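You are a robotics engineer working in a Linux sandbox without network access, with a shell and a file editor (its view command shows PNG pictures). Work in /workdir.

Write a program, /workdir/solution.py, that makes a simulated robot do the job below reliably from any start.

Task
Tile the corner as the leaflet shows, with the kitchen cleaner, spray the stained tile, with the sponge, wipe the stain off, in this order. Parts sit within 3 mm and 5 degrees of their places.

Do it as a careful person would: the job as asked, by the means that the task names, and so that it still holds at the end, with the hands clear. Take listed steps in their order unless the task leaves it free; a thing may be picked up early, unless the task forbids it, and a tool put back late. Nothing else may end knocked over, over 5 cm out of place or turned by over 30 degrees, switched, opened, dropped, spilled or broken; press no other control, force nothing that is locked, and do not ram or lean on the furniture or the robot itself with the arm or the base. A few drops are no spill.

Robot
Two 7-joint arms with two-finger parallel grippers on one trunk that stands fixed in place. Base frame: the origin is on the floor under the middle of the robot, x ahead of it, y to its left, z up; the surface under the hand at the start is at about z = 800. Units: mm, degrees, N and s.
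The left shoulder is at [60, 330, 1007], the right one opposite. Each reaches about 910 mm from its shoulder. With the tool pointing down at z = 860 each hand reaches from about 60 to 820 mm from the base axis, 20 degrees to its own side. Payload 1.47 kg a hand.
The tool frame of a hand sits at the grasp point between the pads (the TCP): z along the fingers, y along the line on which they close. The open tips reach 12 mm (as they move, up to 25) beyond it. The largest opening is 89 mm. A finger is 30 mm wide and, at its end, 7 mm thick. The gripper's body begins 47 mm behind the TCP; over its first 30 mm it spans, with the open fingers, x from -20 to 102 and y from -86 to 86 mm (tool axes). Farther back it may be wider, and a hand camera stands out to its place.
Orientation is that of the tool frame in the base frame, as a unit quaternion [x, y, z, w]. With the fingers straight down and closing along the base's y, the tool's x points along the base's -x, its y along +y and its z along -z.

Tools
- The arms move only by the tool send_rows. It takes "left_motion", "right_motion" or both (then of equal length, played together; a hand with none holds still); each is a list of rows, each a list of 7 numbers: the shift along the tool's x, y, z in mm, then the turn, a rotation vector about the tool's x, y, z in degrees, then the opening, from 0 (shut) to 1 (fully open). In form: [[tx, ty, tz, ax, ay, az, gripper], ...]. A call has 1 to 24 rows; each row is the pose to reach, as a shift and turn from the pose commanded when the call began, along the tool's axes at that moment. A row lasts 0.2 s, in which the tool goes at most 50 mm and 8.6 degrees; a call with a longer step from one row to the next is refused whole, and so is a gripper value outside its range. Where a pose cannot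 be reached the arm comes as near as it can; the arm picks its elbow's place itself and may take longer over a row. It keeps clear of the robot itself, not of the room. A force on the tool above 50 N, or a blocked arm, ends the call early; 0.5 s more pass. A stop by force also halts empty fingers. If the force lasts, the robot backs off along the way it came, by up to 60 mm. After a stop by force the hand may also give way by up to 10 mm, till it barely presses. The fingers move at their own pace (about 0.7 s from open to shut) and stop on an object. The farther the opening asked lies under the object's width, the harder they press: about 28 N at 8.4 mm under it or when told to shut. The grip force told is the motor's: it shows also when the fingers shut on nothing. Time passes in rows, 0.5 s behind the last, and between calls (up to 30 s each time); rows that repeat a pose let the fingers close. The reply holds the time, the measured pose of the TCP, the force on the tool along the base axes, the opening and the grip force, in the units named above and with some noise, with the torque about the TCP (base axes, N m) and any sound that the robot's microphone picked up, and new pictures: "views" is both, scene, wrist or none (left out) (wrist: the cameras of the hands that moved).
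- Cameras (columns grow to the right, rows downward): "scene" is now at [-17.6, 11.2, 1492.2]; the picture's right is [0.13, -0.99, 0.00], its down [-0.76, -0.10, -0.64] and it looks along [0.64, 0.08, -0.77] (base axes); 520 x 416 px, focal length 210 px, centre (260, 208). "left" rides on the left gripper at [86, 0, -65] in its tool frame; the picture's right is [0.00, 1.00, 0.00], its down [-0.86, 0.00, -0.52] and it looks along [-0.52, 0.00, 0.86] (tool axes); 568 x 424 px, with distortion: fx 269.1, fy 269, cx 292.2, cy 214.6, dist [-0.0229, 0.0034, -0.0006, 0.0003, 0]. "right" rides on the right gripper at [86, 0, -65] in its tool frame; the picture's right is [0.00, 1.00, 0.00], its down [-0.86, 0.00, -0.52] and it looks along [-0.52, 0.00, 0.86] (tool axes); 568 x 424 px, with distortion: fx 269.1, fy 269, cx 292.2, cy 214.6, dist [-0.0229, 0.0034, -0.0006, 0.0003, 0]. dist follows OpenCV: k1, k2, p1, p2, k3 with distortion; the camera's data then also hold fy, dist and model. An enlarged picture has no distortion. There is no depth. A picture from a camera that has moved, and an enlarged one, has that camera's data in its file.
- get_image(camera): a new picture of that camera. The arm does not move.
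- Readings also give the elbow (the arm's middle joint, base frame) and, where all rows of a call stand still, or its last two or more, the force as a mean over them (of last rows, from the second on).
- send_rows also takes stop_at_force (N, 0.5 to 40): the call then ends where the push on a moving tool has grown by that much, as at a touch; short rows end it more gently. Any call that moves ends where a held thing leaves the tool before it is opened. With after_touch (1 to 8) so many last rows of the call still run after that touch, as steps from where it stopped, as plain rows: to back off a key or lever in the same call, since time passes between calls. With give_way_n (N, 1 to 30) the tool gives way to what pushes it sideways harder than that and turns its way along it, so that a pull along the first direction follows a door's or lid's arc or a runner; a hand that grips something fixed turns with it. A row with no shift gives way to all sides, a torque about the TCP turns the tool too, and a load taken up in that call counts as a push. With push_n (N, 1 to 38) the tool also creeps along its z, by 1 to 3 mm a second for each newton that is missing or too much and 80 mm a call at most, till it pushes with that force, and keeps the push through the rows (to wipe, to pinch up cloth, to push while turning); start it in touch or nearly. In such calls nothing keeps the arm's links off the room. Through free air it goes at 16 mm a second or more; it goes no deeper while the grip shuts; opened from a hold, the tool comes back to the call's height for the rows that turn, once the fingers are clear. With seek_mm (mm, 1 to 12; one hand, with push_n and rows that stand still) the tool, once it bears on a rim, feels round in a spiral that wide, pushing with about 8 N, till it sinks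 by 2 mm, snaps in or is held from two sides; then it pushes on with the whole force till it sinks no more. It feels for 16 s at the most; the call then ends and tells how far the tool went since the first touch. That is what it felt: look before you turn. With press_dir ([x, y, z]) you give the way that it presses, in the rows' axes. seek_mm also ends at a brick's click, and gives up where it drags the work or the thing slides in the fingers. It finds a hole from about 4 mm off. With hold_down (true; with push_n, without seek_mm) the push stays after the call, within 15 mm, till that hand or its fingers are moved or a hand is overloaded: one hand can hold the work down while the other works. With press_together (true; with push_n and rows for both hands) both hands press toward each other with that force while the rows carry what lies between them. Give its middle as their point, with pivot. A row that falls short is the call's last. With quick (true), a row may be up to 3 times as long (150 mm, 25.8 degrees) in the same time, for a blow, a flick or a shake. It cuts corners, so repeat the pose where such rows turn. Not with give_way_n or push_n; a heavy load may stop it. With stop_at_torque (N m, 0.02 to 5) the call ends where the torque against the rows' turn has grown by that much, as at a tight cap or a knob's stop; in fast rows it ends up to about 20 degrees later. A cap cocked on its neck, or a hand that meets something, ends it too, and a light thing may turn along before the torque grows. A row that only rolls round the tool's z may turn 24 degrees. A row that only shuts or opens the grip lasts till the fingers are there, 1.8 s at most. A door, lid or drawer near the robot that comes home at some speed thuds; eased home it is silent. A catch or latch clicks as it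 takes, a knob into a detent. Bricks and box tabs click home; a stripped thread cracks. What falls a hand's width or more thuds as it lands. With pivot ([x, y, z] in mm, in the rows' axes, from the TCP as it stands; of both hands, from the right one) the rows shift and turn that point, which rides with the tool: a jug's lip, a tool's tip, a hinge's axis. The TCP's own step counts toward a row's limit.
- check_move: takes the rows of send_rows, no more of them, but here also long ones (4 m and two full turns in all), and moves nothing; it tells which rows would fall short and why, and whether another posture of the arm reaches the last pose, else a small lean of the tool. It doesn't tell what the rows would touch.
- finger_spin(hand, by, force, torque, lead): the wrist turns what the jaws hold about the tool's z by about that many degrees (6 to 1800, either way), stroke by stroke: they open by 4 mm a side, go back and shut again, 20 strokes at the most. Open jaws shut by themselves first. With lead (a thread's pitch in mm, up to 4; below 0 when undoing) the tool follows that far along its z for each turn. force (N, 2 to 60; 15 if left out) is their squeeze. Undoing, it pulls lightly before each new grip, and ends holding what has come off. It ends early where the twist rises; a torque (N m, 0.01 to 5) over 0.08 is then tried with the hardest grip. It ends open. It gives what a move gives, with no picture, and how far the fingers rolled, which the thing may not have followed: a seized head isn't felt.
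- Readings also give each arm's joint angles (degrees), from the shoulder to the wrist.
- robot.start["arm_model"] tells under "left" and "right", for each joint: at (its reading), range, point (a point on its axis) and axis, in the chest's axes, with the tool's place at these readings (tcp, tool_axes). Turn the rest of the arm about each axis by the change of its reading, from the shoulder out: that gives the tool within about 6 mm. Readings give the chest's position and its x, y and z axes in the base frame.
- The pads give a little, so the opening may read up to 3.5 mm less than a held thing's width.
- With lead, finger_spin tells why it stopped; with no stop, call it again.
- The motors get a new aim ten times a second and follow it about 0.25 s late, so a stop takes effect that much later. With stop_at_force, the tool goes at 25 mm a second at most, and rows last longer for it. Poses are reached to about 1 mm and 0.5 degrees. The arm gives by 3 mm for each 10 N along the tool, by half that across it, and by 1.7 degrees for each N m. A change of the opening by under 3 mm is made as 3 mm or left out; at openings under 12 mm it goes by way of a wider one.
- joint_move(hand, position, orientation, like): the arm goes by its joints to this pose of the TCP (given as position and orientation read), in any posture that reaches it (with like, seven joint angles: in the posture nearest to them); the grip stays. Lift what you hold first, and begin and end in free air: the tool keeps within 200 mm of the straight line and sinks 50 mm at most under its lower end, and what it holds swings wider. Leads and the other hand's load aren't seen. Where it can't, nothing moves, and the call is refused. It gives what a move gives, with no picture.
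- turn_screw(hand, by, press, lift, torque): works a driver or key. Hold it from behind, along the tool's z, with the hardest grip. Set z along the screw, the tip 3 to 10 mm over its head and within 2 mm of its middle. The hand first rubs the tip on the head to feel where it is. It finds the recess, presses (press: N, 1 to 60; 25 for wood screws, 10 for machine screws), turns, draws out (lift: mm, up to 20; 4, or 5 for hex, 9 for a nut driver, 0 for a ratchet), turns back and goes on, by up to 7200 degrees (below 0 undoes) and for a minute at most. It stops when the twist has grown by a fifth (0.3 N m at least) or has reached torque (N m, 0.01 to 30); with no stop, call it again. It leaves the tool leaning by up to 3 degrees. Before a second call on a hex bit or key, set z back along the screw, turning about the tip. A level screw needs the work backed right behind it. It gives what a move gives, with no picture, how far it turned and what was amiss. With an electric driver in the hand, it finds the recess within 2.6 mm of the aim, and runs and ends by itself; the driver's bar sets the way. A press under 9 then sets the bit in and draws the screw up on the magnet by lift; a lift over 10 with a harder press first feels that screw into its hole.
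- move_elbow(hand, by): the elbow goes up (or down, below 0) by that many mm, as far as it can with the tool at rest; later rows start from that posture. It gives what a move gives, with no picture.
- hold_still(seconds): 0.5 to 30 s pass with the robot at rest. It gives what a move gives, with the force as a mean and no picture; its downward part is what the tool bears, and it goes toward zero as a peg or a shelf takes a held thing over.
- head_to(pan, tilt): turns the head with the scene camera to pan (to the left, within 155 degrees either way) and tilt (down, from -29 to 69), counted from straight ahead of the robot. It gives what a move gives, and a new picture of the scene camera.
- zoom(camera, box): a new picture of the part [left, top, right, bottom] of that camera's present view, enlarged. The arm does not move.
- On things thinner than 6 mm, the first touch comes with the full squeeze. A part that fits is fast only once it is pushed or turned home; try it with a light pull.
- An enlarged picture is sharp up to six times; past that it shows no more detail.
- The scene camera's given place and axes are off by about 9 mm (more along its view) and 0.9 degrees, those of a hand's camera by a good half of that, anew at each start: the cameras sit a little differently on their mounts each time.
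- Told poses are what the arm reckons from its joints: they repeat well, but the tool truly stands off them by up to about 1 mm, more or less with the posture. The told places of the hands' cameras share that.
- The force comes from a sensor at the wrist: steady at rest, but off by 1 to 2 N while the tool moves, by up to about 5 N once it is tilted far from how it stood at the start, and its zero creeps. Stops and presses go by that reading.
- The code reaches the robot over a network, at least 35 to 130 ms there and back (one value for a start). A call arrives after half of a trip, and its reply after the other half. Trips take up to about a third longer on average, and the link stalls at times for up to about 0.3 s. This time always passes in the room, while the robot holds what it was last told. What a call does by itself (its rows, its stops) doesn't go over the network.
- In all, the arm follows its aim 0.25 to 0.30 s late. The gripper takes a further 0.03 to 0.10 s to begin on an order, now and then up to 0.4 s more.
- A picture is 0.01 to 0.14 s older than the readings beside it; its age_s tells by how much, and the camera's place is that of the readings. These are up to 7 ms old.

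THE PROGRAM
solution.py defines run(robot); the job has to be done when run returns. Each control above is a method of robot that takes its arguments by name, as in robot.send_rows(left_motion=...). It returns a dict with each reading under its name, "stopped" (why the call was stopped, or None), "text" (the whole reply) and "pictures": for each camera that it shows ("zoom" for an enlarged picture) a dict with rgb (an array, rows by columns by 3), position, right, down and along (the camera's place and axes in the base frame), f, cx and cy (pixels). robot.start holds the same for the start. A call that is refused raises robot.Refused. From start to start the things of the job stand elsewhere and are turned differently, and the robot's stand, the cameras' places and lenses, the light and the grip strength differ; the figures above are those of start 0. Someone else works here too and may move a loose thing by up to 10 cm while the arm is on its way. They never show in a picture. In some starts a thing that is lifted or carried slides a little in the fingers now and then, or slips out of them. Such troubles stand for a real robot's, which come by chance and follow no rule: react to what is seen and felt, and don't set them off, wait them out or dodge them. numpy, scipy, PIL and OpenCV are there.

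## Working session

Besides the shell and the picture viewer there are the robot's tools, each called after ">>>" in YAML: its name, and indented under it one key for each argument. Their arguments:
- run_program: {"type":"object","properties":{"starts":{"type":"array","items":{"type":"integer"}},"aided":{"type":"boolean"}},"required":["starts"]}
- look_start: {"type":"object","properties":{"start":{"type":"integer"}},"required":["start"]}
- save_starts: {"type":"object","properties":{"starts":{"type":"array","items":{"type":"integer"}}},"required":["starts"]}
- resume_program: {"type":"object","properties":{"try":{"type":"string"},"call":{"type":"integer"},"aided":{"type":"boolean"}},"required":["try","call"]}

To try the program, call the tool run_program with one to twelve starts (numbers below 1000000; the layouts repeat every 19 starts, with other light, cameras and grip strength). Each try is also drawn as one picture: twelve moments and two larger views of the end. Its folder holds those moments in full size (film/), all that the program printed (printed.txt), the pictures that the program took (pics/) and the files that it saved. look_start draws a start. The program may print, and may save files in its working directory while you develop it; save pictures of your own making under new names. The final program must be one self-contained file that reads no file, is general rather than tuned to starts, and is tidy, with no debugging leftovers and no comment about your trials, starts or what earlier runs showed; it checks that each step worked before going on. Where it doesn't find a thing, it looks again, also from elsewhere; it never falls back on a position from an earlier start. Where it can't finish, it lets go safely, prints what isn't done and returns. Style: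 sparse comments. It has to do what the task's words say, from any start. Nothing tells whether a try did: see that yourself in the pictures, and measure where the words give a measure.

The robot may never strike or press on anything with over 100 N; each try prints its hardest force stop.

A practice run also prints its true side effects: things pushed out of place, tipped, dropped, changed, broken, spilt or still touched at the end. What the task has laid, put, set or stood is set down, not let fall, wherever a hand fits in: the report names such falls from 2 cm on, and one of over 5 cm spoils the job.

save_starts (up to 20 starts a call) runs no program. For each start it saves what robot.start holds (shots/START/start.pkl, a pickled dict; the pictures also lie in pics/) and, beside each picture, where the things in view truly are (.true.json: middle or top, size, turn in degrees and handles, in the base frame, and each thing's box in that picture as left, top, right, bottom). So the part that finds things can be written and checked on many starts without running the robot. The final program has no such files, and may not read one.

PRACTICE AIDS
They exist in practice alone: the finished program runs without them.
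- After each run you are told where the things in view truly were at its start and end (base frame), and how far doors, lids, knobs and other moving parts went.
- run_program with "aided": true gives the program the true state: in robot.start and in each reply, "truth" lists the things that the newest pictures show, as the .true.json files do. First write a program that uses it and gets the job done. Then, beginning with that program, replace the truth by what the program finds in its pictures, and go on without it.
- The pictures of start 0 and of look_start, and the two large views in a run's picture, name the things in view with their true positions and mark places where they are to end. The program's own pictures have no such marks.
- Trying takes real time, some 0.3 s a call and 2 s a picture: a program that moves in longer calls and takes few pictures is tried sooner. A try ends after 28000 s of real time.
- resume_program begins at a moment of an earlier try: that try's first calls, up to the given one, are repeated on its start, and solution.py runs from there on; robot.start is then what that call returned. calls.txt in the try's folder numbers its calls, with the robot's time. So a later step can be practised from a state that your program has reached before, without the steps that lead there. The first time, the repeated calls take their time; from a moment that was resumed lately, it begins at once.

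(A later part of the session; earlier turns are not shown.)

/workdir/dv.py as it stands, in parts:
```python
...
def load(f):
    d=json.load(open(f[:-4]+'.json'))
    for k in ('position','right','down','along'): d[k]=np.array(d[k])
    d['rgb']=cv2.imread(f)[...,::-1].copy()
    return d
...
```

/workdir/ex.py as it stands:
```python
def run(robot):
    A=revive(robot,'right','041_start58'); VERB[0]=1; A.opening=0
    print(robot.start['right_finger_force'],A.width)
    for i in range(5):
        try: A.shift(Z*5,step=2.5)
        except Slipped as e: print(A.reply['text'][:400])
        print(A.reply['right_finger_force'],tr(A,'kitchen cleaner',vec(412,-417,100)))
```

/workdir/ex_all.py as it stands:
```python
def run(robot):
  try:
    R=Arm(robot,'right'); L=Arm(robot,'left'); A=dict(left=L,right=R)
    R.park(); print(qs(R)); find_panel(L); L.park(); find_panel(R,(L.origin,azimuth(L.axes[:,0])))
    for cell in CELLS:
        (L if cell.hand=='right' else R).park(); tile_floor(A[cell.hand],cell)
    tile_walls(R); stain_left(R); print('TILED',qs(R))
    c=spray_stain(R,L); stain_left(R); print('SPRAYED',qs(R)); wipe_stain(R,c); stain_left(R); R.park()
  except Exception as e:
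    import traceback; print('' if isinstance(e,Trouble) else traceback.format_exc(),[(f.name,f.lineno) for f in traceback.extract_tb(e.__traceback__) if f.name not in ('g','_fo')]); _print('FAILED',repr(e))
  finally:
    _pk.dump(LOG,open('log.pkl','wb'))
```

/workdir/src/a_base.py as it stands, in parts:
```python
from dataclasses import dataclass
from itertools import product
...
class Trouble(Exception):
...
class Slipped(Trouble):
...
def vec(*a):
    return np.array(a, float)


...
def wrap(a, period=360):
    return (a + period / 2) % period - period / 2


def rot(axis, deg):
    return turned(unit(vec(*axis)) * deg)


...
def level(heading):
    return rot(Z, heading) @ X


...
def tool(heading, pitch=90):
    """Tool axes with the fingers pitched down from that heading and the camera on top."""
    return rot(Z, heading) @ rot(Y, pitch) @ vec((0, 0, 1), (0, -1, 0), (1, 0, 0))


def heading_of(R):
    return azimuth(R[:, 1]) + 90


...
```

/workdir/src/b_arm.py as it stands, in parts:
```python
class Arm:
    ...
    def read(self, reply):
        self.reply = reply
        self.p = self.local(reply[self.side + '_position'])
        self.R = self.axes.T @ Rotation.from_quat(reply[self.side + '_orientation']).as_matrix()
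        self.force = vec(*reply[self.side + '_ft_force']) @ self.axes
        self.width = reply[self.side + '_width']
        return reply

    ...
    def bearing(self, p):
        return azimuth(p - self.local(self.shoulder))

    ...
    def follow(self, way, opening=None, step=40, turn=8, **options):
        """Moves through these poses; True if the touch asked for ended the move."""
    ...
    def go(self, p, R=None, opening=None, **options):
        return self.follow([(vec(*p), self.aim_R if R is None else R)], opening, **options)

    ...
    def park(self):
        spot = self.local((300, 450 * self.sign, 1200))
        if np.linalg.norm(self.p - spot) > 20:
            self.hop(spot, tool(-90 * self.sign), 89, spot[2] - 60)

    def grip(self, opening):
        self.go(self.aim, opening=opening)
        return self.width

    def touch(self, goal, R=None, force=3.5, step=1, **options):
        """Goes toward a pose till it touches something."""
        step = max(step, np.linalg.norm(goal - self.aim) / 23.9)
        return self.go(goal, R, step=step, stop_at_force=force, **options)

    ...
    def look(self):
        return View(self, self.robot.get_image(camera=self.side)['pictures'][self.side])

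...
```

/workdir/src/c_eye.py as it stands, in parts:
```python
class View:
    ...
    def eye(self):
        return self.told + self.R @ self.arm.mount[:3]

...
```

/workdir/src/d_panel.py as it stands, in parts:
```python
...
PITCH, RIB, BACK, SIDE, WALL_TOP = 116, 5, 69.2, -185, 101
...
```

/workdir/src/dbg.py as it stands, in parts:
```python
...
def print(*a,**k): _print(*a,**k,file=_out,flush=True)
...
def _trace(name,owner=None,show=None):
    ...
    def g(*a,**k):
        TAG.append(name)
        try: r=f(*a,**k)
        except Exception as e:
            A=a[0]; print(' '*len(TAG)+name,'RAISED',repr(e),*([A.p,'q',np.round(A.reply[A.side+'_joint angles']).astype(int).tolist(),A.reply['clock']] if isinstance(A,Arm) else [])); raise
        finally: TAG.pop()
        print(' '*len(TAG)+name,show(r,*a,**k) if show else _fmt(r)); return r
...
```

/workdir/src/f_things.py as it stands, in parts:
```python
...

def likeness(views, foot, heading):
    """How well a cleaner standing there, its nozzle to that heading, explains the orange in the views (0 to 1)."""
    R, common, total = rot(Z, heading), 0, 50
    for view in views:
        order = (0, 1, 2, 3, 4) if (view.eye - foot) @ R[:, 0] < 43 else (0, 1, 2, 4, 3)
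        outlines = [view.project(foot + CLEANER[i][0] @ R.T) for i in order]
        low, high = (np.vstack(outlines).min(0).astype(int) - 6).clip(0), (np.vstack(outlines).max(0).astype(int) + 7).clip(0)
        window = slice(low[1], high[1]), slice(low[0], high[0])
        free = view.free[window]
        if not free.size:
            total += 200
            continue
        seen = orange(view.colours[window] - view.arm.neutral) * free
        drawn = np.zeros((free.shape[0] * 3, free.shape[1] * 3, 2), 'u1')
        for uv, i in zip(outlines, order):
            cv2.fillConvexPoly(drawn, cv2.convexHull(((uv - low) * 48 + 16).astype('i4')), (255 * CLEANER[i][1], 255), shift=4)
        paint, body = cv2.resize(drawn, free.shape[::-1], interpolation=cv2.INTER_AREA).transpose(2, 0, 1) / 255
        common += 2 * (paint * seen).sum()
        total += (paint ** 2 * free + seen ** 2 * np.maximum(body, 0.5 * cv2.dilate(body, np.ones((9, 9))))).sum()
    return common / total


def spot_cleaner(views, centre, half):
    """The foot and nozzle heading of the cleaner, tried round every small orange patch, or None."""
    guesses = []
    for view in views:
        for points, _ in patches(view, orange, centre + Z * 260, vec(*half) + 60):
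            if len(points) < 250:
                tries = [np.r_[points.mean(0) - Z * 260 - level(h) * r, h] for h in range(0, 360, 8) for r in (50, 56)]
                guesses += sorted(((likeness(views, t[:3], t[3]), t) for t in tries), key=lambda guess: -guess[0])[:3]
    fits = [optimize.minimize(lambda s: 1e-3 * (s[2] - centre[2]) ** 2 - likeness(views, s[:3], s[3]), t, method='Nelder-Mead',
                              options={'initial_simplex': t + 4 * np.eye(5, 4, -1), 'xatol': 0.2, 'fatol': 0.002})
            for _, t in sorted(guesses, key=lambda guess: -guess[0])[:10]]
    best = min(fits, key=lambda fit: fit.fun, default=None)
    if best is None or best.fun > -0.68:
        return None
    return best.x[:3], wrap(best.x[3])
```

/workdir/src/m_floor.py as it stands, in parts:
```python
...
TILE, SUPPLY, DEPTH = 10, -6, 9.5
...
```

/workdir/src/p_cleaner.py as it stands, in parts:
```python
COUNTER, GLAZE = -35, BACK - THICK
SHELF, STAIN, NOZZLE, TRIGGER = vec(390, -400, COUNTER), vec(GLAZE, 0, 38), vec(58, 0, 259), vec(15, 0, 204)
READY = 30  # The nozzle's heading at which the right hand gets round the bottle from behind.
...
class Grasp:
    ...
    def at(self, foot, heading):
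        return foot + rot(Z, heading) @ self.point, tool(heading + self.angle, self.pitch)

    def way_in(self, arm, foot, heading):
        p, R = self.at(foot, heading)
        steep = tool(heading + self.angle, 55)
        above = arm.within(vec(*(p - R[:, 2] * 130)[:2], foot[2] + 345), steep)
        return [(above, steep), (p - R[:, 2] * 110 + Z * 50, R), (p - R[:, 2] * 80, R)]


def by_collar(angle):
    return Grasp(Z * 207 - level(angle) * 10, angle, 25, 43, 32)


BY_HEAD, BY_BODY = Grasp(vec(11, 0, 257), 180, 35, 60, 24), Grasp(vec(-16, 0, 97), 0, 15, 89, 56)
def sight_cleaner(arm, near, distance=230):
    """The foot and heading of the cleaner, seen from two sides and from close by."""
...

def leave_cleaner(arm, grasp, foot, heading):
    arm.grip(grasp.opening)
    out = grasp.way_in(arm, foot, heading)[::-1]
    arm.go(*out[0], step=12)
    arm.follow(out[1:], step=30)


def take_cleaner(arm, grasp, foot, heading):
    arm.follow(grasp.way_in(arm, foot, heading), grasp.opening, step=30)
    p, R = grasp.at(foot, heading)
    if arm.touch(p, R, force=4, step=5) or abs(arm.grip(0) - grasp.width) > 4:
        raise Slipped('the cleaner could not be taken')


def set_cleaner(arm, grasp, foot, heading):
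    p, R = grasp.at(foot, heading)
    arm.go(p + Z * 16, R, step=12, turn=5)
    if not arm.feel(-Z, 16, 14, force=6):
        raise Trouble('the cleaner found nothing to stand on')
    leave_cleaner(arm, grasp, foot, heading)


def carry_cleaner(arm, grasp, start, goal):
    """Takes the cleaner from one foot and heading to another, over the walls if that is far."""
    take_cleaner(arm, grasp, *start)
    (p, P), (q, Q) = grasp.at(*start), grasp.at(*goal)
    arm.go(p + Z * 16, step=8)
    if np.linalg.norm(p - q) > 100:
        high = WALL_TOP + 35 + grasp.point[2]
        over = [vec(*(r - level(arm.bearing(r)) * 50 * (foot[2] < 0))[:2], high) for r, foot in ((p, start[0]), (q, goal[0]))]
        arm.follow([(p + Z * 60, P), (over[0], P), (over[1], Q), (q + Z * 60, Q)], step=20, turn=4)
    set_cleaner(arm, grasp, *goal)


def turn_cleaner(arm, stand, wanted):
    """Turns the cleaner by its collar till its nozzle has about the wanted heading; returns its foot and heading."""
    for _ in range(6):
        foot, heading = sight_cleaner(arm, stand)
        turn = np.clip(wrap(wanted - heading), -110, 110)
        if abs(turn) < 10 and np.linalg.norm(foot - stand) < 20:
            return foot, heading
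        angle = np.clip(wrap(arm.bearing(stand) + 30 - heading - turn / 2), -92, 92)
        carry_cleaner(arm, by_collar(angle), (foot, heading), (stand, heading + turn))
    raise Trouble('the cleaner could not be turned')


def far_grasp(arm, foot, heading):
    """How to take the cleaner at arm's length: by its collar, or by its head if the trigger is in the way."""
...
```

View /workdir/v/a.png

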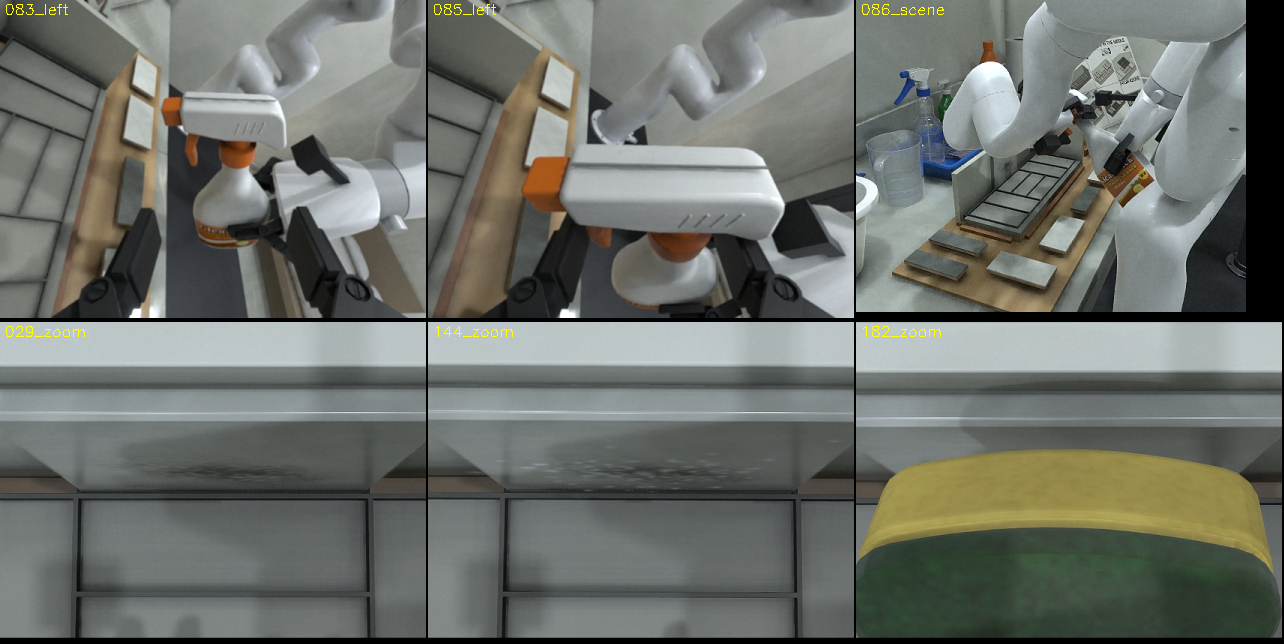

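```bash
cd /workdir; python3 - <<'E'
def sub(f,a,b):
    s=open(f).read(); assert s.count(a)==1,(f,a,s.count(a)); open(f,'w').write(s.replace(a,b))
F='src/f_things.py'
sub(F,'''def likeness(views, foot, heading):
    """How well a cleaner standing there, its nozzle to that heading, explains the orange in the views (0 to 1)."""
    R, common, total = rot(Z, heading), 0, 50
''','''def likeness(views, foot, R):
    """How well a cleaner with this foot and these axes explains the orange in the views (0 to 1)."""
    common, total = 0, 50
''')
sub(F,"likeness(views, t[:3], t[3])","likeness(views, t[:3], rot(Z, t[3]))")
sub(F,"""    fits = [optimize.minimize(lambda s: 1e-3 * (s[2] - centre[2]) ** 2 - likeness(views, s[:3], s[3]), t, method='Nelder-Mead',
                              options={'initial_simplex': t + 4 * np.eye(5, 4, -1), 'xatol': 0.2, 'fatol': 0.002})
            for""","""    fits = [polish(lambda s: 1e-3 * (s[2] - centre[2]) ** 2 - likeness(views, s[:3], rot(Z, s[3])), t)
            for""")
sub(F,"def spot_cleaner(",'''def polish(misfit, start):
    simplex = start + 4 * np.eye(len(start) + 1, len(start), -1)
    return optimize.minimize(misfit, start, method='Nelder-Mead', options={'initial_simplex': simplex, 'xatol': 0.2, 'fatol': 0.002})


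def spot_held(view, foot, B):
    """The foot of a cleaner held at about this pose and the angle by which it has swung between the pads, or None."""
    def pose(s):
        R = B @ rot(Y, s[2])
        return foot + B @ (s[0], 0, s[1] + 235) - R[:, 2] * 235, R

    def misfit(s):
        return -likeness([view], *pose(s))

    guesses = sorted(product(range(-40, 41, 8), range(-40, 9, 8), range(-20, 21, 10)), key=misfit)[:3]
    best = min((polish(misfit, vec(*guess)) for guess in guesses), key=lambda fit: fit.fun)
    return (pose(best.x)[0], best.x[2]) if best.fun < -0.6 else None


def spot_cleaner(''')
P='src/p_cleaner.py'
s=open(P).read()
i=s.index('def leave_cleaner')
s=s[:i]+'''def take_cleaner(arm, grasp, foot, heading):
    arm.follow(grasp.way_in(arm, foot, heading), grasp.opening, step=30)
    p, R = grasp.at(foot, heading)
    if arm.touch(p, R, force=4, step=5) or abs(arm.grip(0) - grasp.width) > 4:
        raise Slipped('the cleaner could not be taken')
    arm.go(p + Z * 16, step=8)


def leave_cleaner(arm, grasp):
    arm.grip(grasp.opening)
    heading = heading_of(arm.aim_R) - grasp.angle
    out = grasp.way_in(arm, arm.aim - rot(Z, heading) @ grasp.point, heading)[::-1]
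    arm.go(*out[0], step=12)
    arm.follow(out[1:], step=30)


def set_cleaner(arm, grasp, foot, heading):
    p, R = grasp.at(foot, heading)
    arm.go(p + Z * 30, R, step=12, turn=5)
    if not arm.touch(p - Z * 12, force=6):
        raise Trouble('the cleaner found nothing to stand on')
    leave_cleaner(arm, grasp)


def carry_cleaner(arm, grasp, start, goal):
    """Takes the cleaner from one foot and heading to another, over the walls if that is far."""
    take_cleaner(arm, grasp, *start)
    (p, P), (q, Q) = grasp.at(*start), grasp.at(*goal)
    if np.linalg.norm(p - q) > 150:
        high = WALL_TOP + 40 + grasp.point[2]
        over = [vec(*(r - level(arm.bearing(r)) * 50 * (foot[2] < 0))[:2], high) for r, foot in ((p, start[0]), (q, goal[0]))]
        arm.follow([(p + Z * 60, P), (over[0], P), (over[1], Q), (q + Z * 60, Q)], step=20, turn=4)
    set_cleaner(arm, grasp, *goal)


def far_grasp(arm, foot, heading):
    """How to hold the cleaner at arm's length: by its collar, or by its head if the trigger is in the way."""
    angle = wrap(arm.bearing(foot) - heading)
    return by_collar(np.clip(angle, -92, 92)) if abs(angle) < 125 else BY_HEAD


def next_move(arm, foot, heading, goal, wanted):
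    """The grasp, foot and heading that bring the cleaner nearer to its goal. On the panel the hand keeps to easy headings."""
    if foot[2] == COUNTER:
        grasp = far_grasp(arm, foot, heading)
        if goal[2] == COUNTER:
            return grasp, goal, wanted
        easy = arm.bearing(goal) + 28 - grasp.angle
        return grasp, goal, easy + np.clip(wrap(wanted - easy), -58, 58)
    if goal[2] == COUNTER:
        grasp = far_grasp(arm, goal, wanted)
        off = wrap(arm.bearing(foot) + 28 - grasp.angle - heading)
        if abs(off) < 70:
            return grasp, goal, wanted
        goal, wanted = foot, heading + off - np.sign(off) * 50
    turn = np.clip(wrap(wanted - heading), -110, 110)
    return by_collar(np.clip(wrap(arm.bearing(goal) + 28 - heading - turn / 2), -92, 92)), goal, heading + turn


def bring_cleaner(arm, foot, heading, goal, wanted):
    """Moves the cleaner till it is seen standing at the goal with about the wanted heading; returns how it stands."""
    for _ in range(10):
        if np.linalg.norm(foot - goal) < 20 and abs(wrap(heading - wanted)) < 12:
            return foot, heading
        grasp, *to = next_move(arm, foot, heading, goal, wanted)
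        try:
            carry_cleaner(arm, grasp, (foot, heading), to)
        except Slipped:
            leave_cleaner(arm, grasp)
        foot, heading = sight_cleaner(arm, min(foot, to[0], key=lambda p: np.linalg.norm((p - arm.p)[:2])))
    raise Trouble('the cleaner could not be brought to its place')


def squeeze(arm, p, R):
    """Works the trigger at this pose; tells how often it clicked."""
    back, clicks = arm.aim, 0
    if not arm.touch(p, R, force=8, step=8):
        for _ in range(4):
            arm.grip(0)
            clicks += 'click' in arm.reply['text']
            arm.grip(76)
    arm.go(back, step=20)
    return clicks


def spray(right, left, foot, heading):
    """Tips the cleaner toward the stain with one hand while the other works its trigger; tells how often it sprayed."""
    B = rot(Z, np.degrees(np.arcsin((right.origin[1] - 75) / 350))) @ rot(Y, 50)
    tipped, grasp, clicks = STAIN - B @ (NOZZLE + X * 190), BY_BODY, 0
    take_cleaner(right, grasp, foot, heading)
    p, R = grasp.at(foot, heading)
    aside = vec(p[0] - 120, (tipped + B @ grasp.point)[1] - 30, 175)
    right.follow([(p + Z * 35, R), (aside, R), (tipped + B @ grasp.point, B @ tool(0, grasp.pitch))], step=15, turn=4)
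    Q = B @ tool(-90, 20)
    q = tipped + B @ TRIGGER - Q[:, 2] * 10
    way = [(q - Q[:, 2] * 120 + Z * 100, tool(-100, 70)), (q - Q[:, 2] * 95, Q)]
    try:
        left.follow(way, 80)
        for _ in range(4):
            found = spot_held(left.look(), tipped, B)
            if found is None:
                break
            grasp = replace(grasp, point=(right.aim - found[0]) @ B @ rot(Y, found[1]), pitch=grasp.pitch - found[1])
            right.go(tipped + B @ grasp.point, B @ tool(0, grasp.pitch), step=5, turn=2)
            if np.linalg.norm(found[0] + B @ rot(Y, found[1]) @ TRIGGER - tipped - B @ TRIGGER) < 6:
                clicks += squeeze(left, q, Q)
            if clicks > 2:
                break
    finally:
        left.go(*way[0])
        left.park()
        p, R = grasp.at(foot, heading)
        right.follow([(aside, R), (p + Z * 35, R)], step=15, turn=4)
        set_cleaner(right, grasp, foot, heading)
    return clicks


def spray_stain(right, left):
    """Fetches the cleaner onto the tiled floor, where it can be taken by its body, sprays and puts it back."""
    home = standing = sight_cleaner(right, SHELF, 330)
    stand, clicks = vec(-6, np.clip(40 - right.origin[1], -60, 100), TILE), 0
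    for _ in range(4):
        standing = bring_cleaner(right, *standing, stand, READY)
        try:
            clicks += spray(right, left, *standing)
        except Slipped:
            leave_cleaner(right, BY_BODY)
        standing = sight_cleaner(right, stand)
        if clicks > 2:
            break
    foot, _ = bring_cleaner(right, *standing, *home)
    if not clicks:
        raise Trouble('the cleaner would not spray')
    return foot


'''
open(P,'w').write(s)
sub('src/a_base.py','import dataclass','import dataclass, replace')
E
cat >> src/dbg.py <<'E'
_trace('spot_held',None,lambda r,v,f,B:r and f'{(r[0]+B@rot(Y,r[1])@TRIGGER-f-B@TRIGGER)@B} {r[1]:.1f}')
_trace('carry_cleaner',None,lambda r,A,g,s,t:f'angle {g.angle:.0f} {s[1]:.0f}->{t[1]:.0f} ---')
E
cp ex_all.py ex.py; ./mk.sh
cat > sm2.sh <<'E'
#!/bin/bash
# the later steps only, and anything odd before
for r in "$@"; do echo == $r; awk '/TILED/{f=1} f||/RAISED|drag|False$|Traceback/' $r/dbg.txt | grep -v "spot_cl\|spot_sp" | sed 's/  */ /g;s/ None//' | cut -c1-170; done
E
chmod +x sm2.sh
```

```text
1254 solution.py
```

>>> run_program:
  starts: [76,77,78,88]
  aided: true

```text
start 76: the program ran to its end; ended at 1136 s after 583 calls; force stops 0; side effects: none; picture: runs/043_start76/film.png
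truly, at the start (base frame, mm): white floor tile middle [285.0, 435.0, 824.0], turned 0.0 degrees; white floor tile middle [258.0, 305.0, 824.0], turned -90.0 degrees; white floor tile middle [258.0, 11.0, 824.0], turned -90.0 degrees; white floor tile middle [258.0, -136.0, 824.0], turned -90.0 degrees; grey floor tile middle [432.0, 415.0, 824.0], turned 0.0 degrees; grey floor tile middle [432.0, 485.0, 824.0], turned 0.0 degrees; grey floor tile middle [258.0, 158.0, 824.0], turned -90.0 degrees; skirting tile middle [479.0, -136.0, 863.0], turned -90.0 degrees; stained tile middle [335.0, -136.0, 863.0], turned -90.0 degrees; skirting tile middle [383.0, -136.0, 863.0], turned -90.0 degrees; skirting tile middle [431.0, -136.0, 863.0], turned -90.0 degrees; kitchen cleaner middle [779.0, -246.0, 935.0], turned -78.0 degrees; sponge middle [586.0, -158.0, 816.0]; corner panel middle [406.0, 160.0, 873.0], turned -90.0 degrees; tiling board middle [355.0, 140.0, 816.0], turned -90.0 degrees; spray head middle [721.0, 122.0, 945.0], turned -97.0 degrees
truly, at the end (base frame, mm): white floor tile middle [400.0, 253.0, 840.0], turned 180.0 degrees; white floor tile middle [400.0, 311.0, 840.0], turned -180.0 degrees; white floor tile middle [401.0, 79.0, 840.0], turned 0.0 degrees; white floor tile middle [400.0, 22.0, 840.0], turned 0.0 degrees; grey floor tile middle [400.0, 167.0, 840.0], turned -90.0 degrees; grey floor tile middle [439.0, 166.0, 840.0], turned -90.0 degrees; grey floor tile middle [362.0, 166.0, 840.0], turned -90.0 degrees; skirting tile middle [400.0, -15.0, 873.0], turned 180.0 degrees; stained tile middle [465.0, 167.0, 873.0], turned -90.0 degrees; skirting tile middle [465.0, 282.0, 873.0], turned -90.0 degrees; skirting tile middle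 [465.0, 50.0, 873.0], turned -90.0 degrees; kitchen cleaner middle [779.0, -246.0, 935.0], turned -78.0 degrees; sponge middle [585.0, -159.0, 816.0]; tiling leaflet middle [443.0, -475.0, 933.0], turned -115.0 degrees
truly, parts that move: left double base unit door turns from 0 (shut) to 108 (open) degrees: 0 at the start, 0 to 0 on the way, 0 at the end; second drawer slides from 0 (shut) to 475 (open) mm: 0 at the start, 0 to 0 on the way, 0 at the end; kitchen cleaner trigger turns from 0 (shut) to 20 (open) degrees: -0 at the start, -0 to 20 on the way, -0 at the end; soap dispenser pump slides from 0 (shut) to 13 (open) mm: -0 at the start, -0 to -0 on the way, -0 at the end; blue nozzle turns from 0 (shut) to 90 (open) degrees: 0 at the start, 0 to 0 on the way, 0 at the end

start 77: the program ran to its end; ended at 802 s after 435 calls; force stops 0; side effects: none; picture: runs/043_start77/film.png
truly, at the start (base frame, mm): white floor tile middle [285.0, 285.0, 824.0], turned 0.0 degrees; white floor tile middle [258.0, 155.0, 824.0], turned -90.0 degrees; white floor tile middle [258.0, -139.0, 824.0], turned -90.0 degrees; white floor tile middle [258.0, -286.0, 824.0], turned -90.0 degrees; grey floor tile middle [432.0, 265.0, 824.0], turned 0.0 degrees; grey floor tile middle [432.0, 335.0, 824.0], turned 0.0 degrees; grey floor tile middle [258.0, 8.0, 824.0], turned -90.0 degrees; skirting tile middle [479.0, -286.0, 863.0], turned -90.0 degrees; stained tile middle [335.0, -286.0, 863.0], turned -90.0 degrees; skirting tile middle [383.0, -286.0, 863.0], turned -90.0 degrees; skirting tile middle [431.0, -286.0, 863.0], turned -90.0 degrees; kitchen cleaner middle [810.0, -401.0, 935.0], turned -3.0 degrees; sponge middle [620.0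, -327.0, 816.0]; corner panel middle [406.0, 10.0, 873.0], turned -90.0 degrees; tiling board middle [355.0, -10.0, 816.0], turned -90.0 degrees; blue nozzle middle [728.0, 23.0, 1068.0], turned to 0.0 degrees (shut 0.0, open 90.0)
truly, at the end (base frame, mm): white floor tile middle [400.0, 103.0, 840.0], turned 180.0 degrees; white floor tile middle [400.0, 161.0, 840.0], turned 180.0 degrees; white floor tile middle [400.0, -71.0, 840.0], turned 0.0 degrees; white floor tile middle [400.0, -129.0, 840.0], turned 0.0 degrees; grey floor tile middle [401.0, 16.0, 840.0], turned -90.0 degrees; grey floor tile middle [439.0, 16.0, 840.0], turned -90.0 degrees; grey floor tile middle [362.0, 16.0, 840.0], turned -90.0 degrees; skirting tile middle [400.0, -165.0, 873.0], turned 180.0 degrees; stained tile middle [465.0, 16.0, 873.0], turned -90.0 degrees; skirting tile middle [465.0, 132.0, 873.0], turned -90.0 degrees; skirting tile middle [465.0, -100.0, 873.0], turned -90.0 degrees; kitchen cleaner middle [810.0, -401.0, 946.0], turned -3.0 degrees; sponge middle [620.0, -327.0, 816.0]; kitchen cleaner trigger middle [774.0, -399.0, 1037.0], turned to -0.0 degrees (shut 0.0, open 20.0); soap dispenser pump middle [860.0, -300.0, 958.0], slid to -0.0 (shut 0.0, open 13.0); lid middle [840.0, -560.0, 1039.0], turned -98.0 degrees
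truly, parts that move: blue nozzle turns from 0 (shut) to 90 (open) degrees: 0 at the start, 0 to 0 on the way, 0 at the end; blue trigger turns from 0 (shut) to 30 (open) degrees: -0 at the start, -0 to -0 on the way, -0 at the end; left double base unit door turns from 0 (shut) to 108 (open) degrees: 0 at the start, 0 to 0 on the way, 0 at the end; kitchen cleaner trigger turns from 0 (shut) to 20 (open) degrees: -0 at the start, -0 to -0 on the way, -0 at the end; soap dispenser pump slides from 0 (shut) to 13 (open) mm: -0 at the start, -0 to -0 on the way, -0 at the end
FAILED Trouble('the right arm could not reach its goal')

start 78: the program ran to its end; ended at 1118 s after 568 calls; force stops 0; side effects: none; picture: runs/043_start78/film.png
truly, at the start (base frame, mm): white floor tile middle [385.0, 335.0, 824.0], turned 0.0 degrees; white floor tile middle [358.0, 205.0, 824.0], turned -90.0 degrees; white floor tile middle [358.0, -89.0, 824.0], turned -90.0 degrees; white floor tile middle [358.0, -236.0, 824.0], turned -90.0 degrees; grey floor tile middle [532.0, 315.0, 824.0], turned 0.0 degrees; grey floor tile middle [532.0, 385.0, 824.0], turned 0.0 degrees; grey floor tile middle [358.0, 58.0, 824.0], turned -90.0 degrees; skirting tile middle [579.0, -236.0, 863.0], turned -90.0 degrees; stained tile middle [435.0, -236.0, 863.0], turned -90.0 degrees; skirting tile middle [483.0, -236.0, 863.0], turned -90.0 degrees; skirting tile middle [531.0, -236.0, 863.0], turned -90.0 degrees; kitchen cleaner middle [886.0, -303.0, 935.0], turned 90.0 degrees; sponge middle [757.0, -279.0, 816.0]; corner panel middle [506.0, 60.0, 873.0], turned -90.0 degrees; tiling board middle [455.0, 40.0, 816.0], turned -90.0 degrees; tiling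 leaflet middle [516.0, -576.0, 933.0], turned -111.0 degrees
truly, at the end (base frame, mm): white floor tile middle [501.0, 152.0, 840.0], turned 180.0 degrees; white floor tile middle [501.0, 211.0, 840.0], turned 180.0 degrees; white floor tile middle [500.0, -21.0, 840.0], turned 0.0 degrees; white floor tile middle [501.0, -79.0, 840.0], turned 0.0 degrees; grey floor tile middle [501.0, 66.0, 840.0], turned -90.0 degrees; grey floor tile middle [540.0, 66.0, 840.0], turned -90.0 degrees; grey floor tile middle [462.0, 66.0, 840.0], turned -90.0 degrees; skirting tile middle [501.0, -115.0, 873.0], turned 180.0 degrees; stained tile middle [565.0, 66.0, 873.0], turned -90.0 degrees; skirting tile middle [565.0, 182.0, 873.0], turned -90.0 degrees; skirting tile middle [565.0, -50.0, 873.0], turned -90.0 degrees; kitchen cleaner middle [886.0, -300.0, 935.0], turned 90.0 degrees; sponge middle [757.0, -281.0, 816.0]; tiling leaflet middle [531.0, -572.0, 933.0], turned -117.0 degrees
truly, parts that move: blue nozzle turns from 0 (shut) to 90 (open) degrees: 0 at the start, 0 to 0 on the way, 0 at the end; left double base unit door turns from 0 (shut) to 108 (open) degrees: 0 at the start, 0 to 0 on the way, 0 at the end; kitchen cleaner trigger turns from 0 (shut) to 20 (open) degrees: -0 at the start, -0 to 20 on the way, -0 at the end; soap dispenser pump slides from 0 (shut) to 13 (open) mm: -0 at the start, -0 to -0 on the way, -0 at the end

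start 88: the program ran to its end; ended at 624 s after 358 calls; force stops 0; side effects: none; picture: runs/043_start88/film.png
truly, at the start (base frame, mm): white floor tile middle [285.0, 285.0, 824.0], turned 0.0 degrees; white floor tile middle [258.0, 155.0, 824.0], turned -90.0 degrees; white floor tile middle [258.0, -139.0, 824.0], turned -90.0 degrees; white floor tile middle [258.0, -286.0, 824.0], turned -90.0 degrees; grey floor tile middle [432.0, 265.0, 824.0], turned 0.0 degrees; grey floor tile middle [432.0, 335.0, 824.0], turned 0.0 degrees; grey floor tile middle [258.0, 8.0, 824.0], turned -90.0 degrees; skirting tile middle [479.0, -286.0, 863.0], turned -90.0 degrees; stained tile middle [335.0, -286.0, 863.0], turned -90.0 degrees; skirting tile middle [383.0, -286.0, 863.0], turned -90.0 degrees; skirting tile middle [431.0, -286.0, 863.0], turned -90.0 degrees; kitchen cleaner middle [778.0, -427.0, 935.0], turned -76.0 degrees; sponge middle [617.0, -307.0, 816.0]; corner panel middle [406.0, 10.0, 873.0], turned -90.0 degrees; tiling board middle [355.0, -10.0, 816.0], turned -90.0 degrees; spray head middle [721.0, -28.0, 945.0], turned -97.0 degrees
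truly, at the end (base frame, mm): white floor tile middle [400.0, 102.0, 840.0], turned 180.0 degrees; white floor tile middle [400.0, 160.0, 840.0], turned 180.0 degrees; white floor tile middle [400.0, -71.0, 840.0], turned 0.0 degrees; white floor tile middle [400.0, -129.0, 840.0], turned 0.0 degrees; grey floor tile middle [400.0, 16.0, 840.0], turned -90.0 degrees; grey floor tile middle [439.0, 15.0, 840.0], turned -90.0 degrees; grey floor tile middle [362.0, 16.0, 840.0], turned -90.0 degrees; skirting tile middle [479.0, -286.0, 863.0], turned -90.0 degrees; stained tile middle [465.0, 13.0, 880.0], turned -90.0 degrees; skirting tile middle [383.0, -286.0, 863.0], turned -90.0 degrees; skirting tile middle [431.0, -286.0, 863.0], turned -90.0 degrees; kitchen cleaner middle [778.0, -427.0, 935.0], turned -76.0 degrees; sponge middle [617.0, -307.0, 816.0]; corner panel middle [406.0, 10.0, 873.0], turned -90.0 degrees; tiling board middle [355.0, -10.0, 816.0], turned -90.0 degrees; measuring jug middle [675.0, 150.0, 872.0], turned 110.0 degrees
truly, parts that move: blue trigger turns from 0 (shut) to 30 (open) degrees: -0 at the start, -0 to -0 on the way, -0 at the end; left double base unit door turns from 0 (shut) to 108 (open) degrees: 0 at the start, 0 to 0 on the way, 0 at the end; top drawer slides from 0 (shut) to 475 (open) mm: 0 at the start, 0 to 0 on the way, 0 at the end; second drawer slides from 0 (shut) to 475 (open) mm: 0 at the start, 0 to 0 on the way, 0 at the end
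FAILED Trouble('a skirting tile does not sit in its slot')
```

```bash
cd /workdir; ./sm2.sh runs/043_*
```

```text
== runs/043_start76
TILED q[15,31,58,96,-28,69,-100] t824.2
 sight_cleaner ([ 379.5 -415.3 -35. ] 102.10) q[-65,3,64,111,69,28,-85] t843.8
 take_cleaner [ 369.2 -418.4 184.2] w 32.4 F [-0. -0.2 -8.8] q[-20,28,35,111,22,-21,-34] t855.6
 set_cleaner [-124.2 -109.5 353.6] w 43.2 F [ 0. 0.2 -0.3] q[5,-42,44,117,14,63,24] t877.8
 carry_cleaner angle -92 102->114 ---
 sight_cleaner ([ -5.2 -61.2 10. ] 114.00) q[78,-42,-31,142,25,22,-52] t883.3
 take_cleaner [ 0.5 -69.7 231.9] w 32.4 F [-0.8 0.3 -8.1] q[143,-36,-98,109,34,59,-99] t895.4
 set_cleaner [-106.8 -139.2 354.8] w 42.9 F [-0.1 0.2 -0.7] q[157,-20,-65,89,134,-78,-128] t909.5
 carry_cleaner angle 8 114->30 ---
 sight_cleaner ([ -7. -59. 10.] 30.04) q[142,-67,-44,116,112,-57,-157] t915.0
 take_cleaner [-20.8 -67.3 122.4] w 55.9 F [-0.4 -0.1 -7.5] q[114,28,-43,146,45,-52,4] t928.1
 spot_held [ 1.3 -0. 0.7] -0.8
 squeeze 4 [-126.1 53.8 203.3] w 75.6 F [ 1.1 -0.2 -1. ] q[11,-48,-41,163,44,86,-66] t958.5
 set_cleaner [-130.9 -131.4 356. ] w 88.8 F [-0.2 0. -0.4] q[148,-4,-68,84,149,-75,-128] t981.0
 sight_cleaner ([-11. -61.6 10. ] 30.07) q[142,-67,-44,116,112,-57,-157] t986.2
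 take_cleaner [-19.6 -67.6 231.8] w 32.4 F [-0.1 -0.2 -8.3] q[116,-2,-40,133,78,-39,-55] t998.1
 set_cleaner [ 66.6 -163.5 354.1] w 43.2 F [-0.9 -0.5 0.2] q[155,-38,-95,66,-5,97,-74] t1012.7
 carry_cleaner angle 4 30->123 ---
 sight_cleaner ([-11.5 -59.6 10. ] 122.61) q[93,-53,-44,143,-12,21,-25] t1020.7
 take_cleaner [-20.3 -65.7 232.4] w 32.4 F [-0.4 -0.1 -8.4] q[-17,-36,60,139,-62,-9,92] t1033.2
 set_cleaner [ 253.1 -439.3 311.2] w 43.2 F [-0.9 0.2 -0.8] q[87,31,-102,100,49,58,-35] t1054.4
 carry_cleaner angle -92 123->102 ---
 sight_cleaner ([ 379.5 -415.6 -35. ] 102.39) q[73,9,-81,110,80,38,-88] t1059.9
 stain 413
SPRAYED q[101,27,-49,95,22,68,-133] t1069.3
 sight_sponge ([ 185. -325.1 -3. ] 3.58)
 feel True -1.2 scrub [-26. -0.3 62.9] w 44.0 F [-0.7 -0.2 -0.2] q[58,20,7,108,-35,46,87] t1110.1
 wipe_stain [ 175.6 -326. 56. ] w 73.7 F [-0.9 0.4 0. ] q[35,8,-16,131,-15,18,28] t1121.2
 stain 0
== runs/043_start77
TILED q[53,-4,-1,126,0,58,-128] t768.8
 sight_cleaner ([ 412.7 -416.1 -35. ] 176.89) q[-86,32,84,111,5,10,-43] t790.3
 take_cleaner RAISED Trouble('the right arm could not reach its goal') [ 402.7 -416.1 231.6] q [-32, 27, 29, 94, -35, 8, 23] 801.7
 carry_cleaner RAISED Trouble('the right arm could not reach its goal') [ 402.7 -416.1 231.6] q [-32, 27, 29, 94, -35, 8, 23] 801.7
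 [('run', 1250), ('spray_stain', 1096), ('bring_cleaner', 1040), ('carry_cleaner', 1000), ('take_cleaner', 979), ('go', 159), ('follow', 155)]
== runs/043_start78
TILED q[28,15,21,103,-6,62,-129] t854.1
 sight_cleaner ([ 386.7 -368.2 -35. ] -89.45) q[-53,34,63,93,10,15,-46] t877.7
 take_cleaner [ 376.8 -369. 189.7] w 32.4 F [ 0.2 -0.2 -8. ] q[-1,43,-2,79,-32,-8,32] t890.1
 set_cleaner [ 43. -145.3 355.9] w 43.2 F [ 0.4 -0.6 0.1] q[-21,50,90,48,-21,110,-73] t912.4
 carry_cleaner angle 91 -89->30 ---
 sight_cleaner ([ -7.3 -25.2 10. ] 30.90) q[-78,65,123,136,-52,31,3] t920.1
 take_cleaner [-22. -33.1 123. ] w 56.1 F [ 0.5 -0. -7.7] q[-83,1,127,139,-158,35,165] t932.7
 spot_held [0.5 0. 0.4] -0.6
 squeeze 4 [-102.2 103. 204. ] w 75.6 F [ 0.5 0.2 -0.3] q[11,-1,-23,130,61,103,-83] t967.5
 set_cleaner [-128.7 -99.5 356.5] w 88.8 F [ 0.5 -0.2 0. ] q[-87,40,151,121,-40,67,41] t991.5
 sight_cleaner ([ -7.3 -25. 10. ] 30.86) q[-75,70,123,135,-58,35,7] t997.0
 take_cleaner [ -2.7 -33.7 232.6] w 32.4 F [ 0.4 -0.2 -8. ] q[-31,91,110,90,-34,77,-60] t1009.9
 set_cleaner [ 260.7 -369.8 309.4] w 43.2 F [ 0.5 -0. -0.1] q[-44,38,74,74,-50,60,24] t1034.0
 carry_cleaner angle 91 31->-89 ---
 sight_cleaner ([ 385.3 -365.2 -35. ] -90.66) q[-62,59,86,88,-55,26,-4] t1040.0
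 stain 362
SPRAYED q[-14,62,94,97,-62,91,-95] t1049.4
 sight_sponge ([ 254.2 -345.9 -3. ] 126.87)
 feel True -0.4 scrub [-26.1 -0.6 63.5] w 43.5 F [ 0.6 -0.2 0.5] q[-7,28,62,114,-60,51,89] t1091.2
 wipe_stain [ 246.4 -338.1 53.8] w 74.1 F [ 0.3 -0.4 0.3] q[-17,44,41,83,-65,60,100] t1102.6
 stain 0
== runs/043_start88
 seat_skirting False
```

View /workdir/runs/043_start78/film.png

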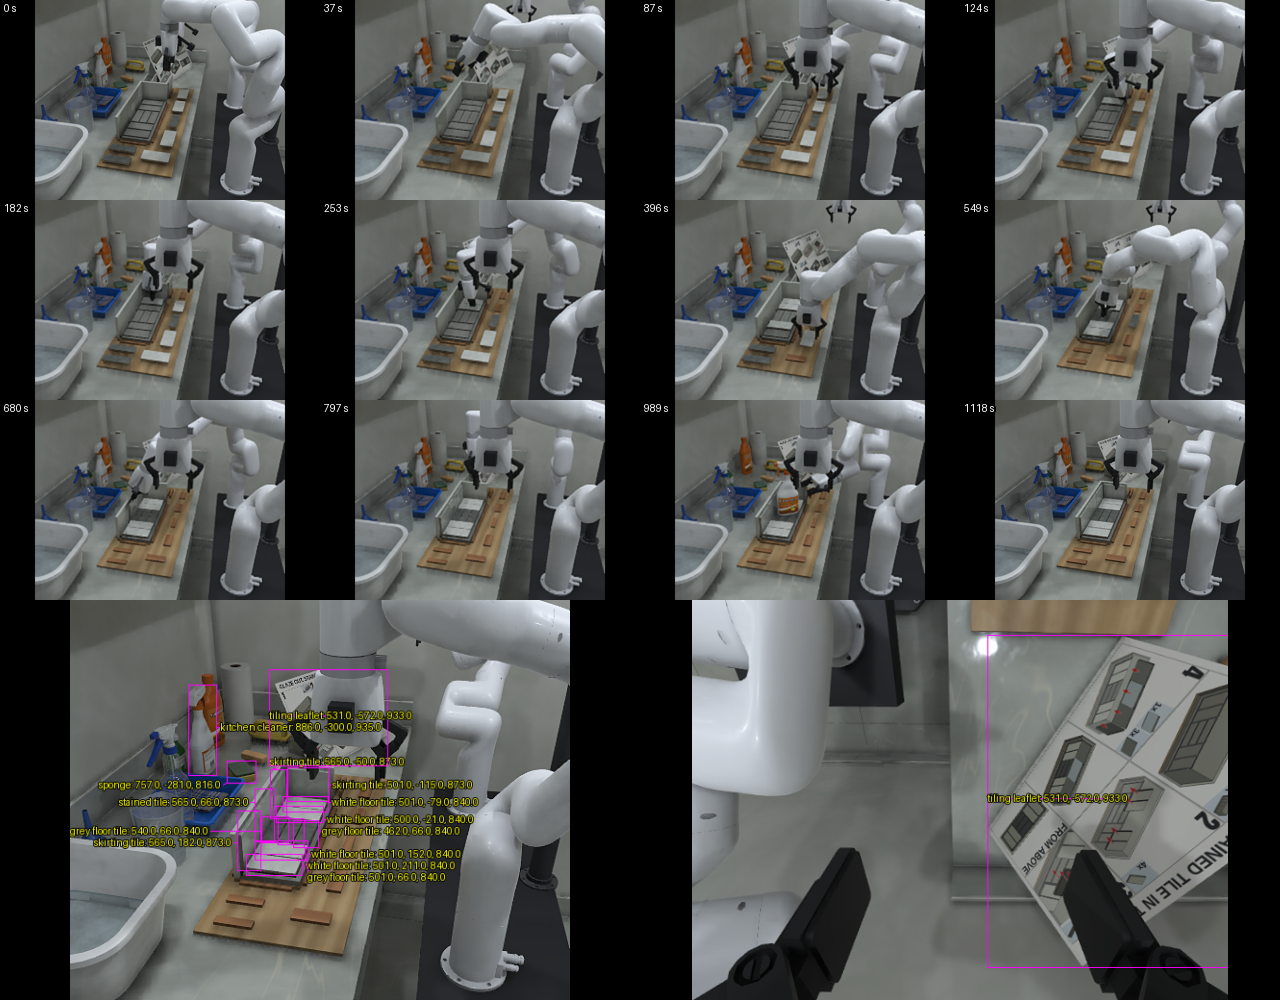

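```bash
cd /workdir; tail -22 runs/043_start88/dbg.txt | sed 's/  */ /g'; grep register runs/043_start88/dbg.txt; tail -12 runs/043_start88/calls.txt | tr '\n' ';'; tail -3 runs/043_start77/calls.txt; python3 - <<'E'
import pickle,json,glob
for r in ('043_start76','043_start78','043_start77'):
    L=pickle.load(open(f'/workdir/runs/{r}/log.pkl','rb')); last=None
    for l in L:
        for t in l['truth'] or []:
            if 'leaflet' in t['name'] and t['centre']!=last: last=t['centre']; print(r,l['clock'],{k:v for k,v in t.items() if k not in('box','name')})
for n in range(19):
    for f in glob.glob(f'/workdir/shots/{n}/pics/*.true.json'):
        j=json.load(open(f))
        for t in (j if isinstance(j,list) else j['things']):
            if 'leaflet' in t['name']: print(n,t['centre'],t['yaw'],end='; ')
E
```

```text
 loose_tiles (([-142.5 -8.1 -10.2] 90.08) ([ -39.9 -115.1 12.6] 89.83))
 loose_tiles (([-142.9 -7.4 -7.6] 89.95))
 probe -5.79 for [-142.9 -32.4 -7.6]
 feel False 0.2 pick_tile [-142.8 -32.4 8.5] w 35.6 q[44,-7,13,147,3,40,-34] t501.0
 feel True 1.7 feel True -0.5 feel True 0.4 lay_tile q[41,-1,12,132,-15,50,-27] t517.6
 probe 9.24 for [-38.7 0. 10. ]
 probe 9.34 for [-38.7 -42. 10. ]
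 probe 9.34 for [-50.4 0. 10. ]
 seat_tile True
 tile_floor [-38.7 -0. -0. ] ======
 spot_standing ([ -70.3 -301.8 26.7] R)
 stain 186
 sight_skirting ([ -65.8 -301.8 81. ] -0.07 True)
 pick_skirting [ -0.2 0.4 117.6] w 8.7 q[24,-38,-13,156,-9,62,-73] t547.6
 feel True 0.2 touch False [-0.9 -0.6 0.3] F[-0.1 -0.6 -2.5]
 touch False [-0.3 -0.3 2.7] F[ 0.5 -0.9 1.6]
 stand_skirting [69.2 0. 5. ] q[34,5,10,109,-7,61,-43] t572.2
 feel True -1.9 probe 96.71 for [54.2 0. 87.5]
 feel True -1.8 probe 96.81 for [54.2 0. 87.5]
 feel True -2.0 probe 96.91 for [54.2 0. 87.5]
 seat_skirting False
 [('run', 1249), ('tile_walls', 920)]
 register True left [399.9  16.  835.2] 0.00 [ 3.6  3.8 -7.5 -0.2  0.1  0.3] q[12,-46,24,162,19,33,1] t32.4
 register True right [400.5  15.1 835.1] 0.09 [-1.   0.5  1.1  0.1  0.2  0.2] q[36,-38,4,160,-14,30,29] t63.1
347 606.2 s send_rows;348 607.2 s send_rows;349 608.8 s send_rows;350 613.2 s send_rows;351 614.5 s send_rows;352 615.8 s send_rows;353 617.3 s send_rows;354 618.1 s send_rows;355 620.9 s send_rows;356 622.1 s send_rows;357 623.4 s send_rows;358 624.4 s send_rows;433 799.4 s send_rows
434 800.6 s send_rows
435 801.7 s send_rows
043_start76 5.0 {'centre': [419.0, -475.0, 933.0], 'size': [420.0, 193.0, 265.0], 'yaw': -110.0, 'tilt': 0, 'foot_top_z': [800.0, 1065.0]}
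043_start76 1080.1 {'centre': [443.0, -475.0, 933.0], 'size': [420.0, 193.0, 265.0], 'yaw': -115.0, 'tilt': 0, 'foot_top_z': [800.0, 1065.0]}
043_start78 4.8 {'centre': [516.0, -576.0, 933.0], 'size': [420.0, 193.0, 265.0], 'yaw': -111.0, 'tilt': 0, 'foot_top_z': [800.0, 1065.0]}
043_start77 7.3 {'centre': [419.0, -625.0, 933.0], 'size': [420.0, 193.0, 265.0], 'yaw': -110.0, 'tilt': 0, 'foot_top_z': [800.0, 1065.0]}
3 [519.0, -576.0, 933.0] -110.0; 3 [519.0, -576.0, 933.0] -110.0; 3 [519.0, -576.0, 933.0] -110.0; 13 [420.0, -675.0, 933.0] -110.0; 13 [420.0, -675.0, 933.0] -110.0; 13 [420.0, -675.0, 933.0] -110.0; 18 [470.0, -675.0, 933.0] -110.0; 18 [470.0, -675.0, 933.0] -110.0; 18 [470.0, -675.0, 933.0] -110.0; 
```

```bash
cd /workdir; ls runs/043_start88/film; python3 - <<'E'
from PIL import Image
im=Image.open('/workdir/runs/043_start88/film.png'); print(im.size); im.crop((0,600,1280,1000)).save('/workdir/v/a.png')
E
grep -n " 5[67][0-9]\.[0-9] s" runs/043_start88/calls.txt | cut -d: -f2 | tr '\n' ';'; for r in runs/04[13]_start*; do grep -h "touch" $r/dbg.txt | sed 's/.*touch//;s/  */ /g' | tr '\n' ' '; echo; done
```

```text
00_0s.png
01_24s.png
02_60s.png
03_91s.png
04_113s.png
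05_145s.png
06_204s.png
07_254s.png
08_318s.png
09_401s.png
10_554s.png
11_624s.png
(1280, 1000)
322 561.7 s send_rows;323 564.0 s send_rows;324 565.8 s send_rows;325 567.9 s send_rows;326 569.5 s send_rows;327 570.9 s send_rows;328 572.2 s send_rows;329 574.0 s send_rows;330 578.7 s send_rows;331 579.9 s send_rows; False [-0.6 -0.2 -0. ] F[-0.1 0.5 -2.8]  True [0. 0.4 3. ] F[ 0.7 0.1 -1.2]  False [-0.5 -0.1 -0.6] F[-0.1 0.3 -2.9]  True [0.1 0.1 2.2] F[ 0.4 0.3 -0.6]  False [-0.2 0.1 0.1] F[-0.2 0.3 -2.4]  True [-0.1 0.7 3.8] F[-0.3 0.3 -1.6]  False [-0.4 0.3 -0.1] F[ 0.2 0.6 -2.4]  True [-0.9 -0.4 3.3] F[ 0.5 -0.4 -1.8] ', 190), ('go', 159), ('follow', 155)] 
 False [-0.2 0.3 -0.7] F[ 0.2 -0. -1.8]  True [0.3 0.8 2.9] F[ 0.2 -0.1 -1.6]  False [-0.4 -0.2 0.1] F[-0.2 -0.2 -2. ]  True [0.1 0.1 2.6] F[ 1.3 -0.1 -1.2]  False [ 0.1 -0.3 -0.9] F[ 0.3 -0.3 -2.3]  True [0.6 0.5 2.7] F[-0.3 -0.3 -1.4]  False [ 0.3 0.8 -0.2] F[ 0.2 0.1 -2. ]  True [-0.1 -0.7 2.7] F[-0. -0.5 -2.1] 
 False [-0. 0.2 -0.1] F[-0.7 -0.3 -2.9]  False [-0.5 -0.2 -0.3] F[ 1.3 0.1 -2.7]  False [-0. -0.2 0.2] F[-1.1 -0.1 -3.2]  False [ 0.3 -1. 0.2] F[ 0.6 -0.4 -2.3]  False [-0.9 -0.4 0.4] F[-0.8 -0.3 -2.9]  False [-0.3 0.2 2.4] F[1.6 0.2 0.7]  False [-0.2 0.5 0.3] F[-0.4 0.2 -2.7]  True [-0.9 -0.8 2.8] F[-0.5 0. -2.4] 
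 False [-0.5 0.1 0.1] F[-0.4 0.5 -3. ]  True [-0.1 0.3 2.7] F[ 0. 1.3 -1.5]  False [ 0.2 -0.1 -0.4] F[-0.3 0.4 -2.2]  False [0.1 0.1 1.6] F[ 0.5 1.2 -0.2]  False [-0.5 -0. -0.5] F[-0.4 0.7 -2.4]  True [-0.2 -0.1 2.1] F[-0.1 0.6 -2.6]  False [-0.8 0.4 0. ] F[-0.6 0.8 -2.9]  True [-0.7 0. 1.2] F[-0.3 0.3 -2.6] 
 False [-0.3 -0.1 -0.1] F[-0.8 0.1 -1.7]  True [ 0.3 -0.2 3. ] F[-0.5 -0.1 -1.3]  False [-0.5 0.1 -0.1] F[-0.2 -0. -1.9]  True [-0.1 0.3 2. ] F[ 0.4 -0.4 -1.6]  False [-0.8 -0. -0.6] F[-1. -0.2 -1.3]  False [0. 0.1 1.9] F[ 0.4 -0.8 1.1]  False [-0.1 0. -0.3] F[ 0.4 0.7 -2. ]  True [-0.3 -1.1 2.3] F[ 0.6 0.2 -1.8] 
 False [-0.5 0.2 -0.2] F[ 0.3 0.3 -2.1]  True [-0.4 0.3 2.5] F[ 0.4 0.4 -1.4]  False [-0.4 -1.2 -0.8] F[ 0.6 0.1 -2.7]  False [ 0.5 -0.7 0.5] F[ 1.5 -0.2 -1.9]  False [-0.1 0.1 -0.1] F[ 0.3 -0. -2.5]  False [-0.5 -0.3 0.6] F[ 1.2 -0.5 0.2]  False [0.4 0.6 0.3] F[ 0.6 0.3 -2.4]  False [ 0.1 -0. 0.7] F[ 0.6 -1.6 -0.4] 
 False [-0.9 -0.6 0.3] F[-0.1 -0.6 -2.5]  False [-0.3 -0.3 2.7] F[ 0.5 -0.9 1.6] 
```

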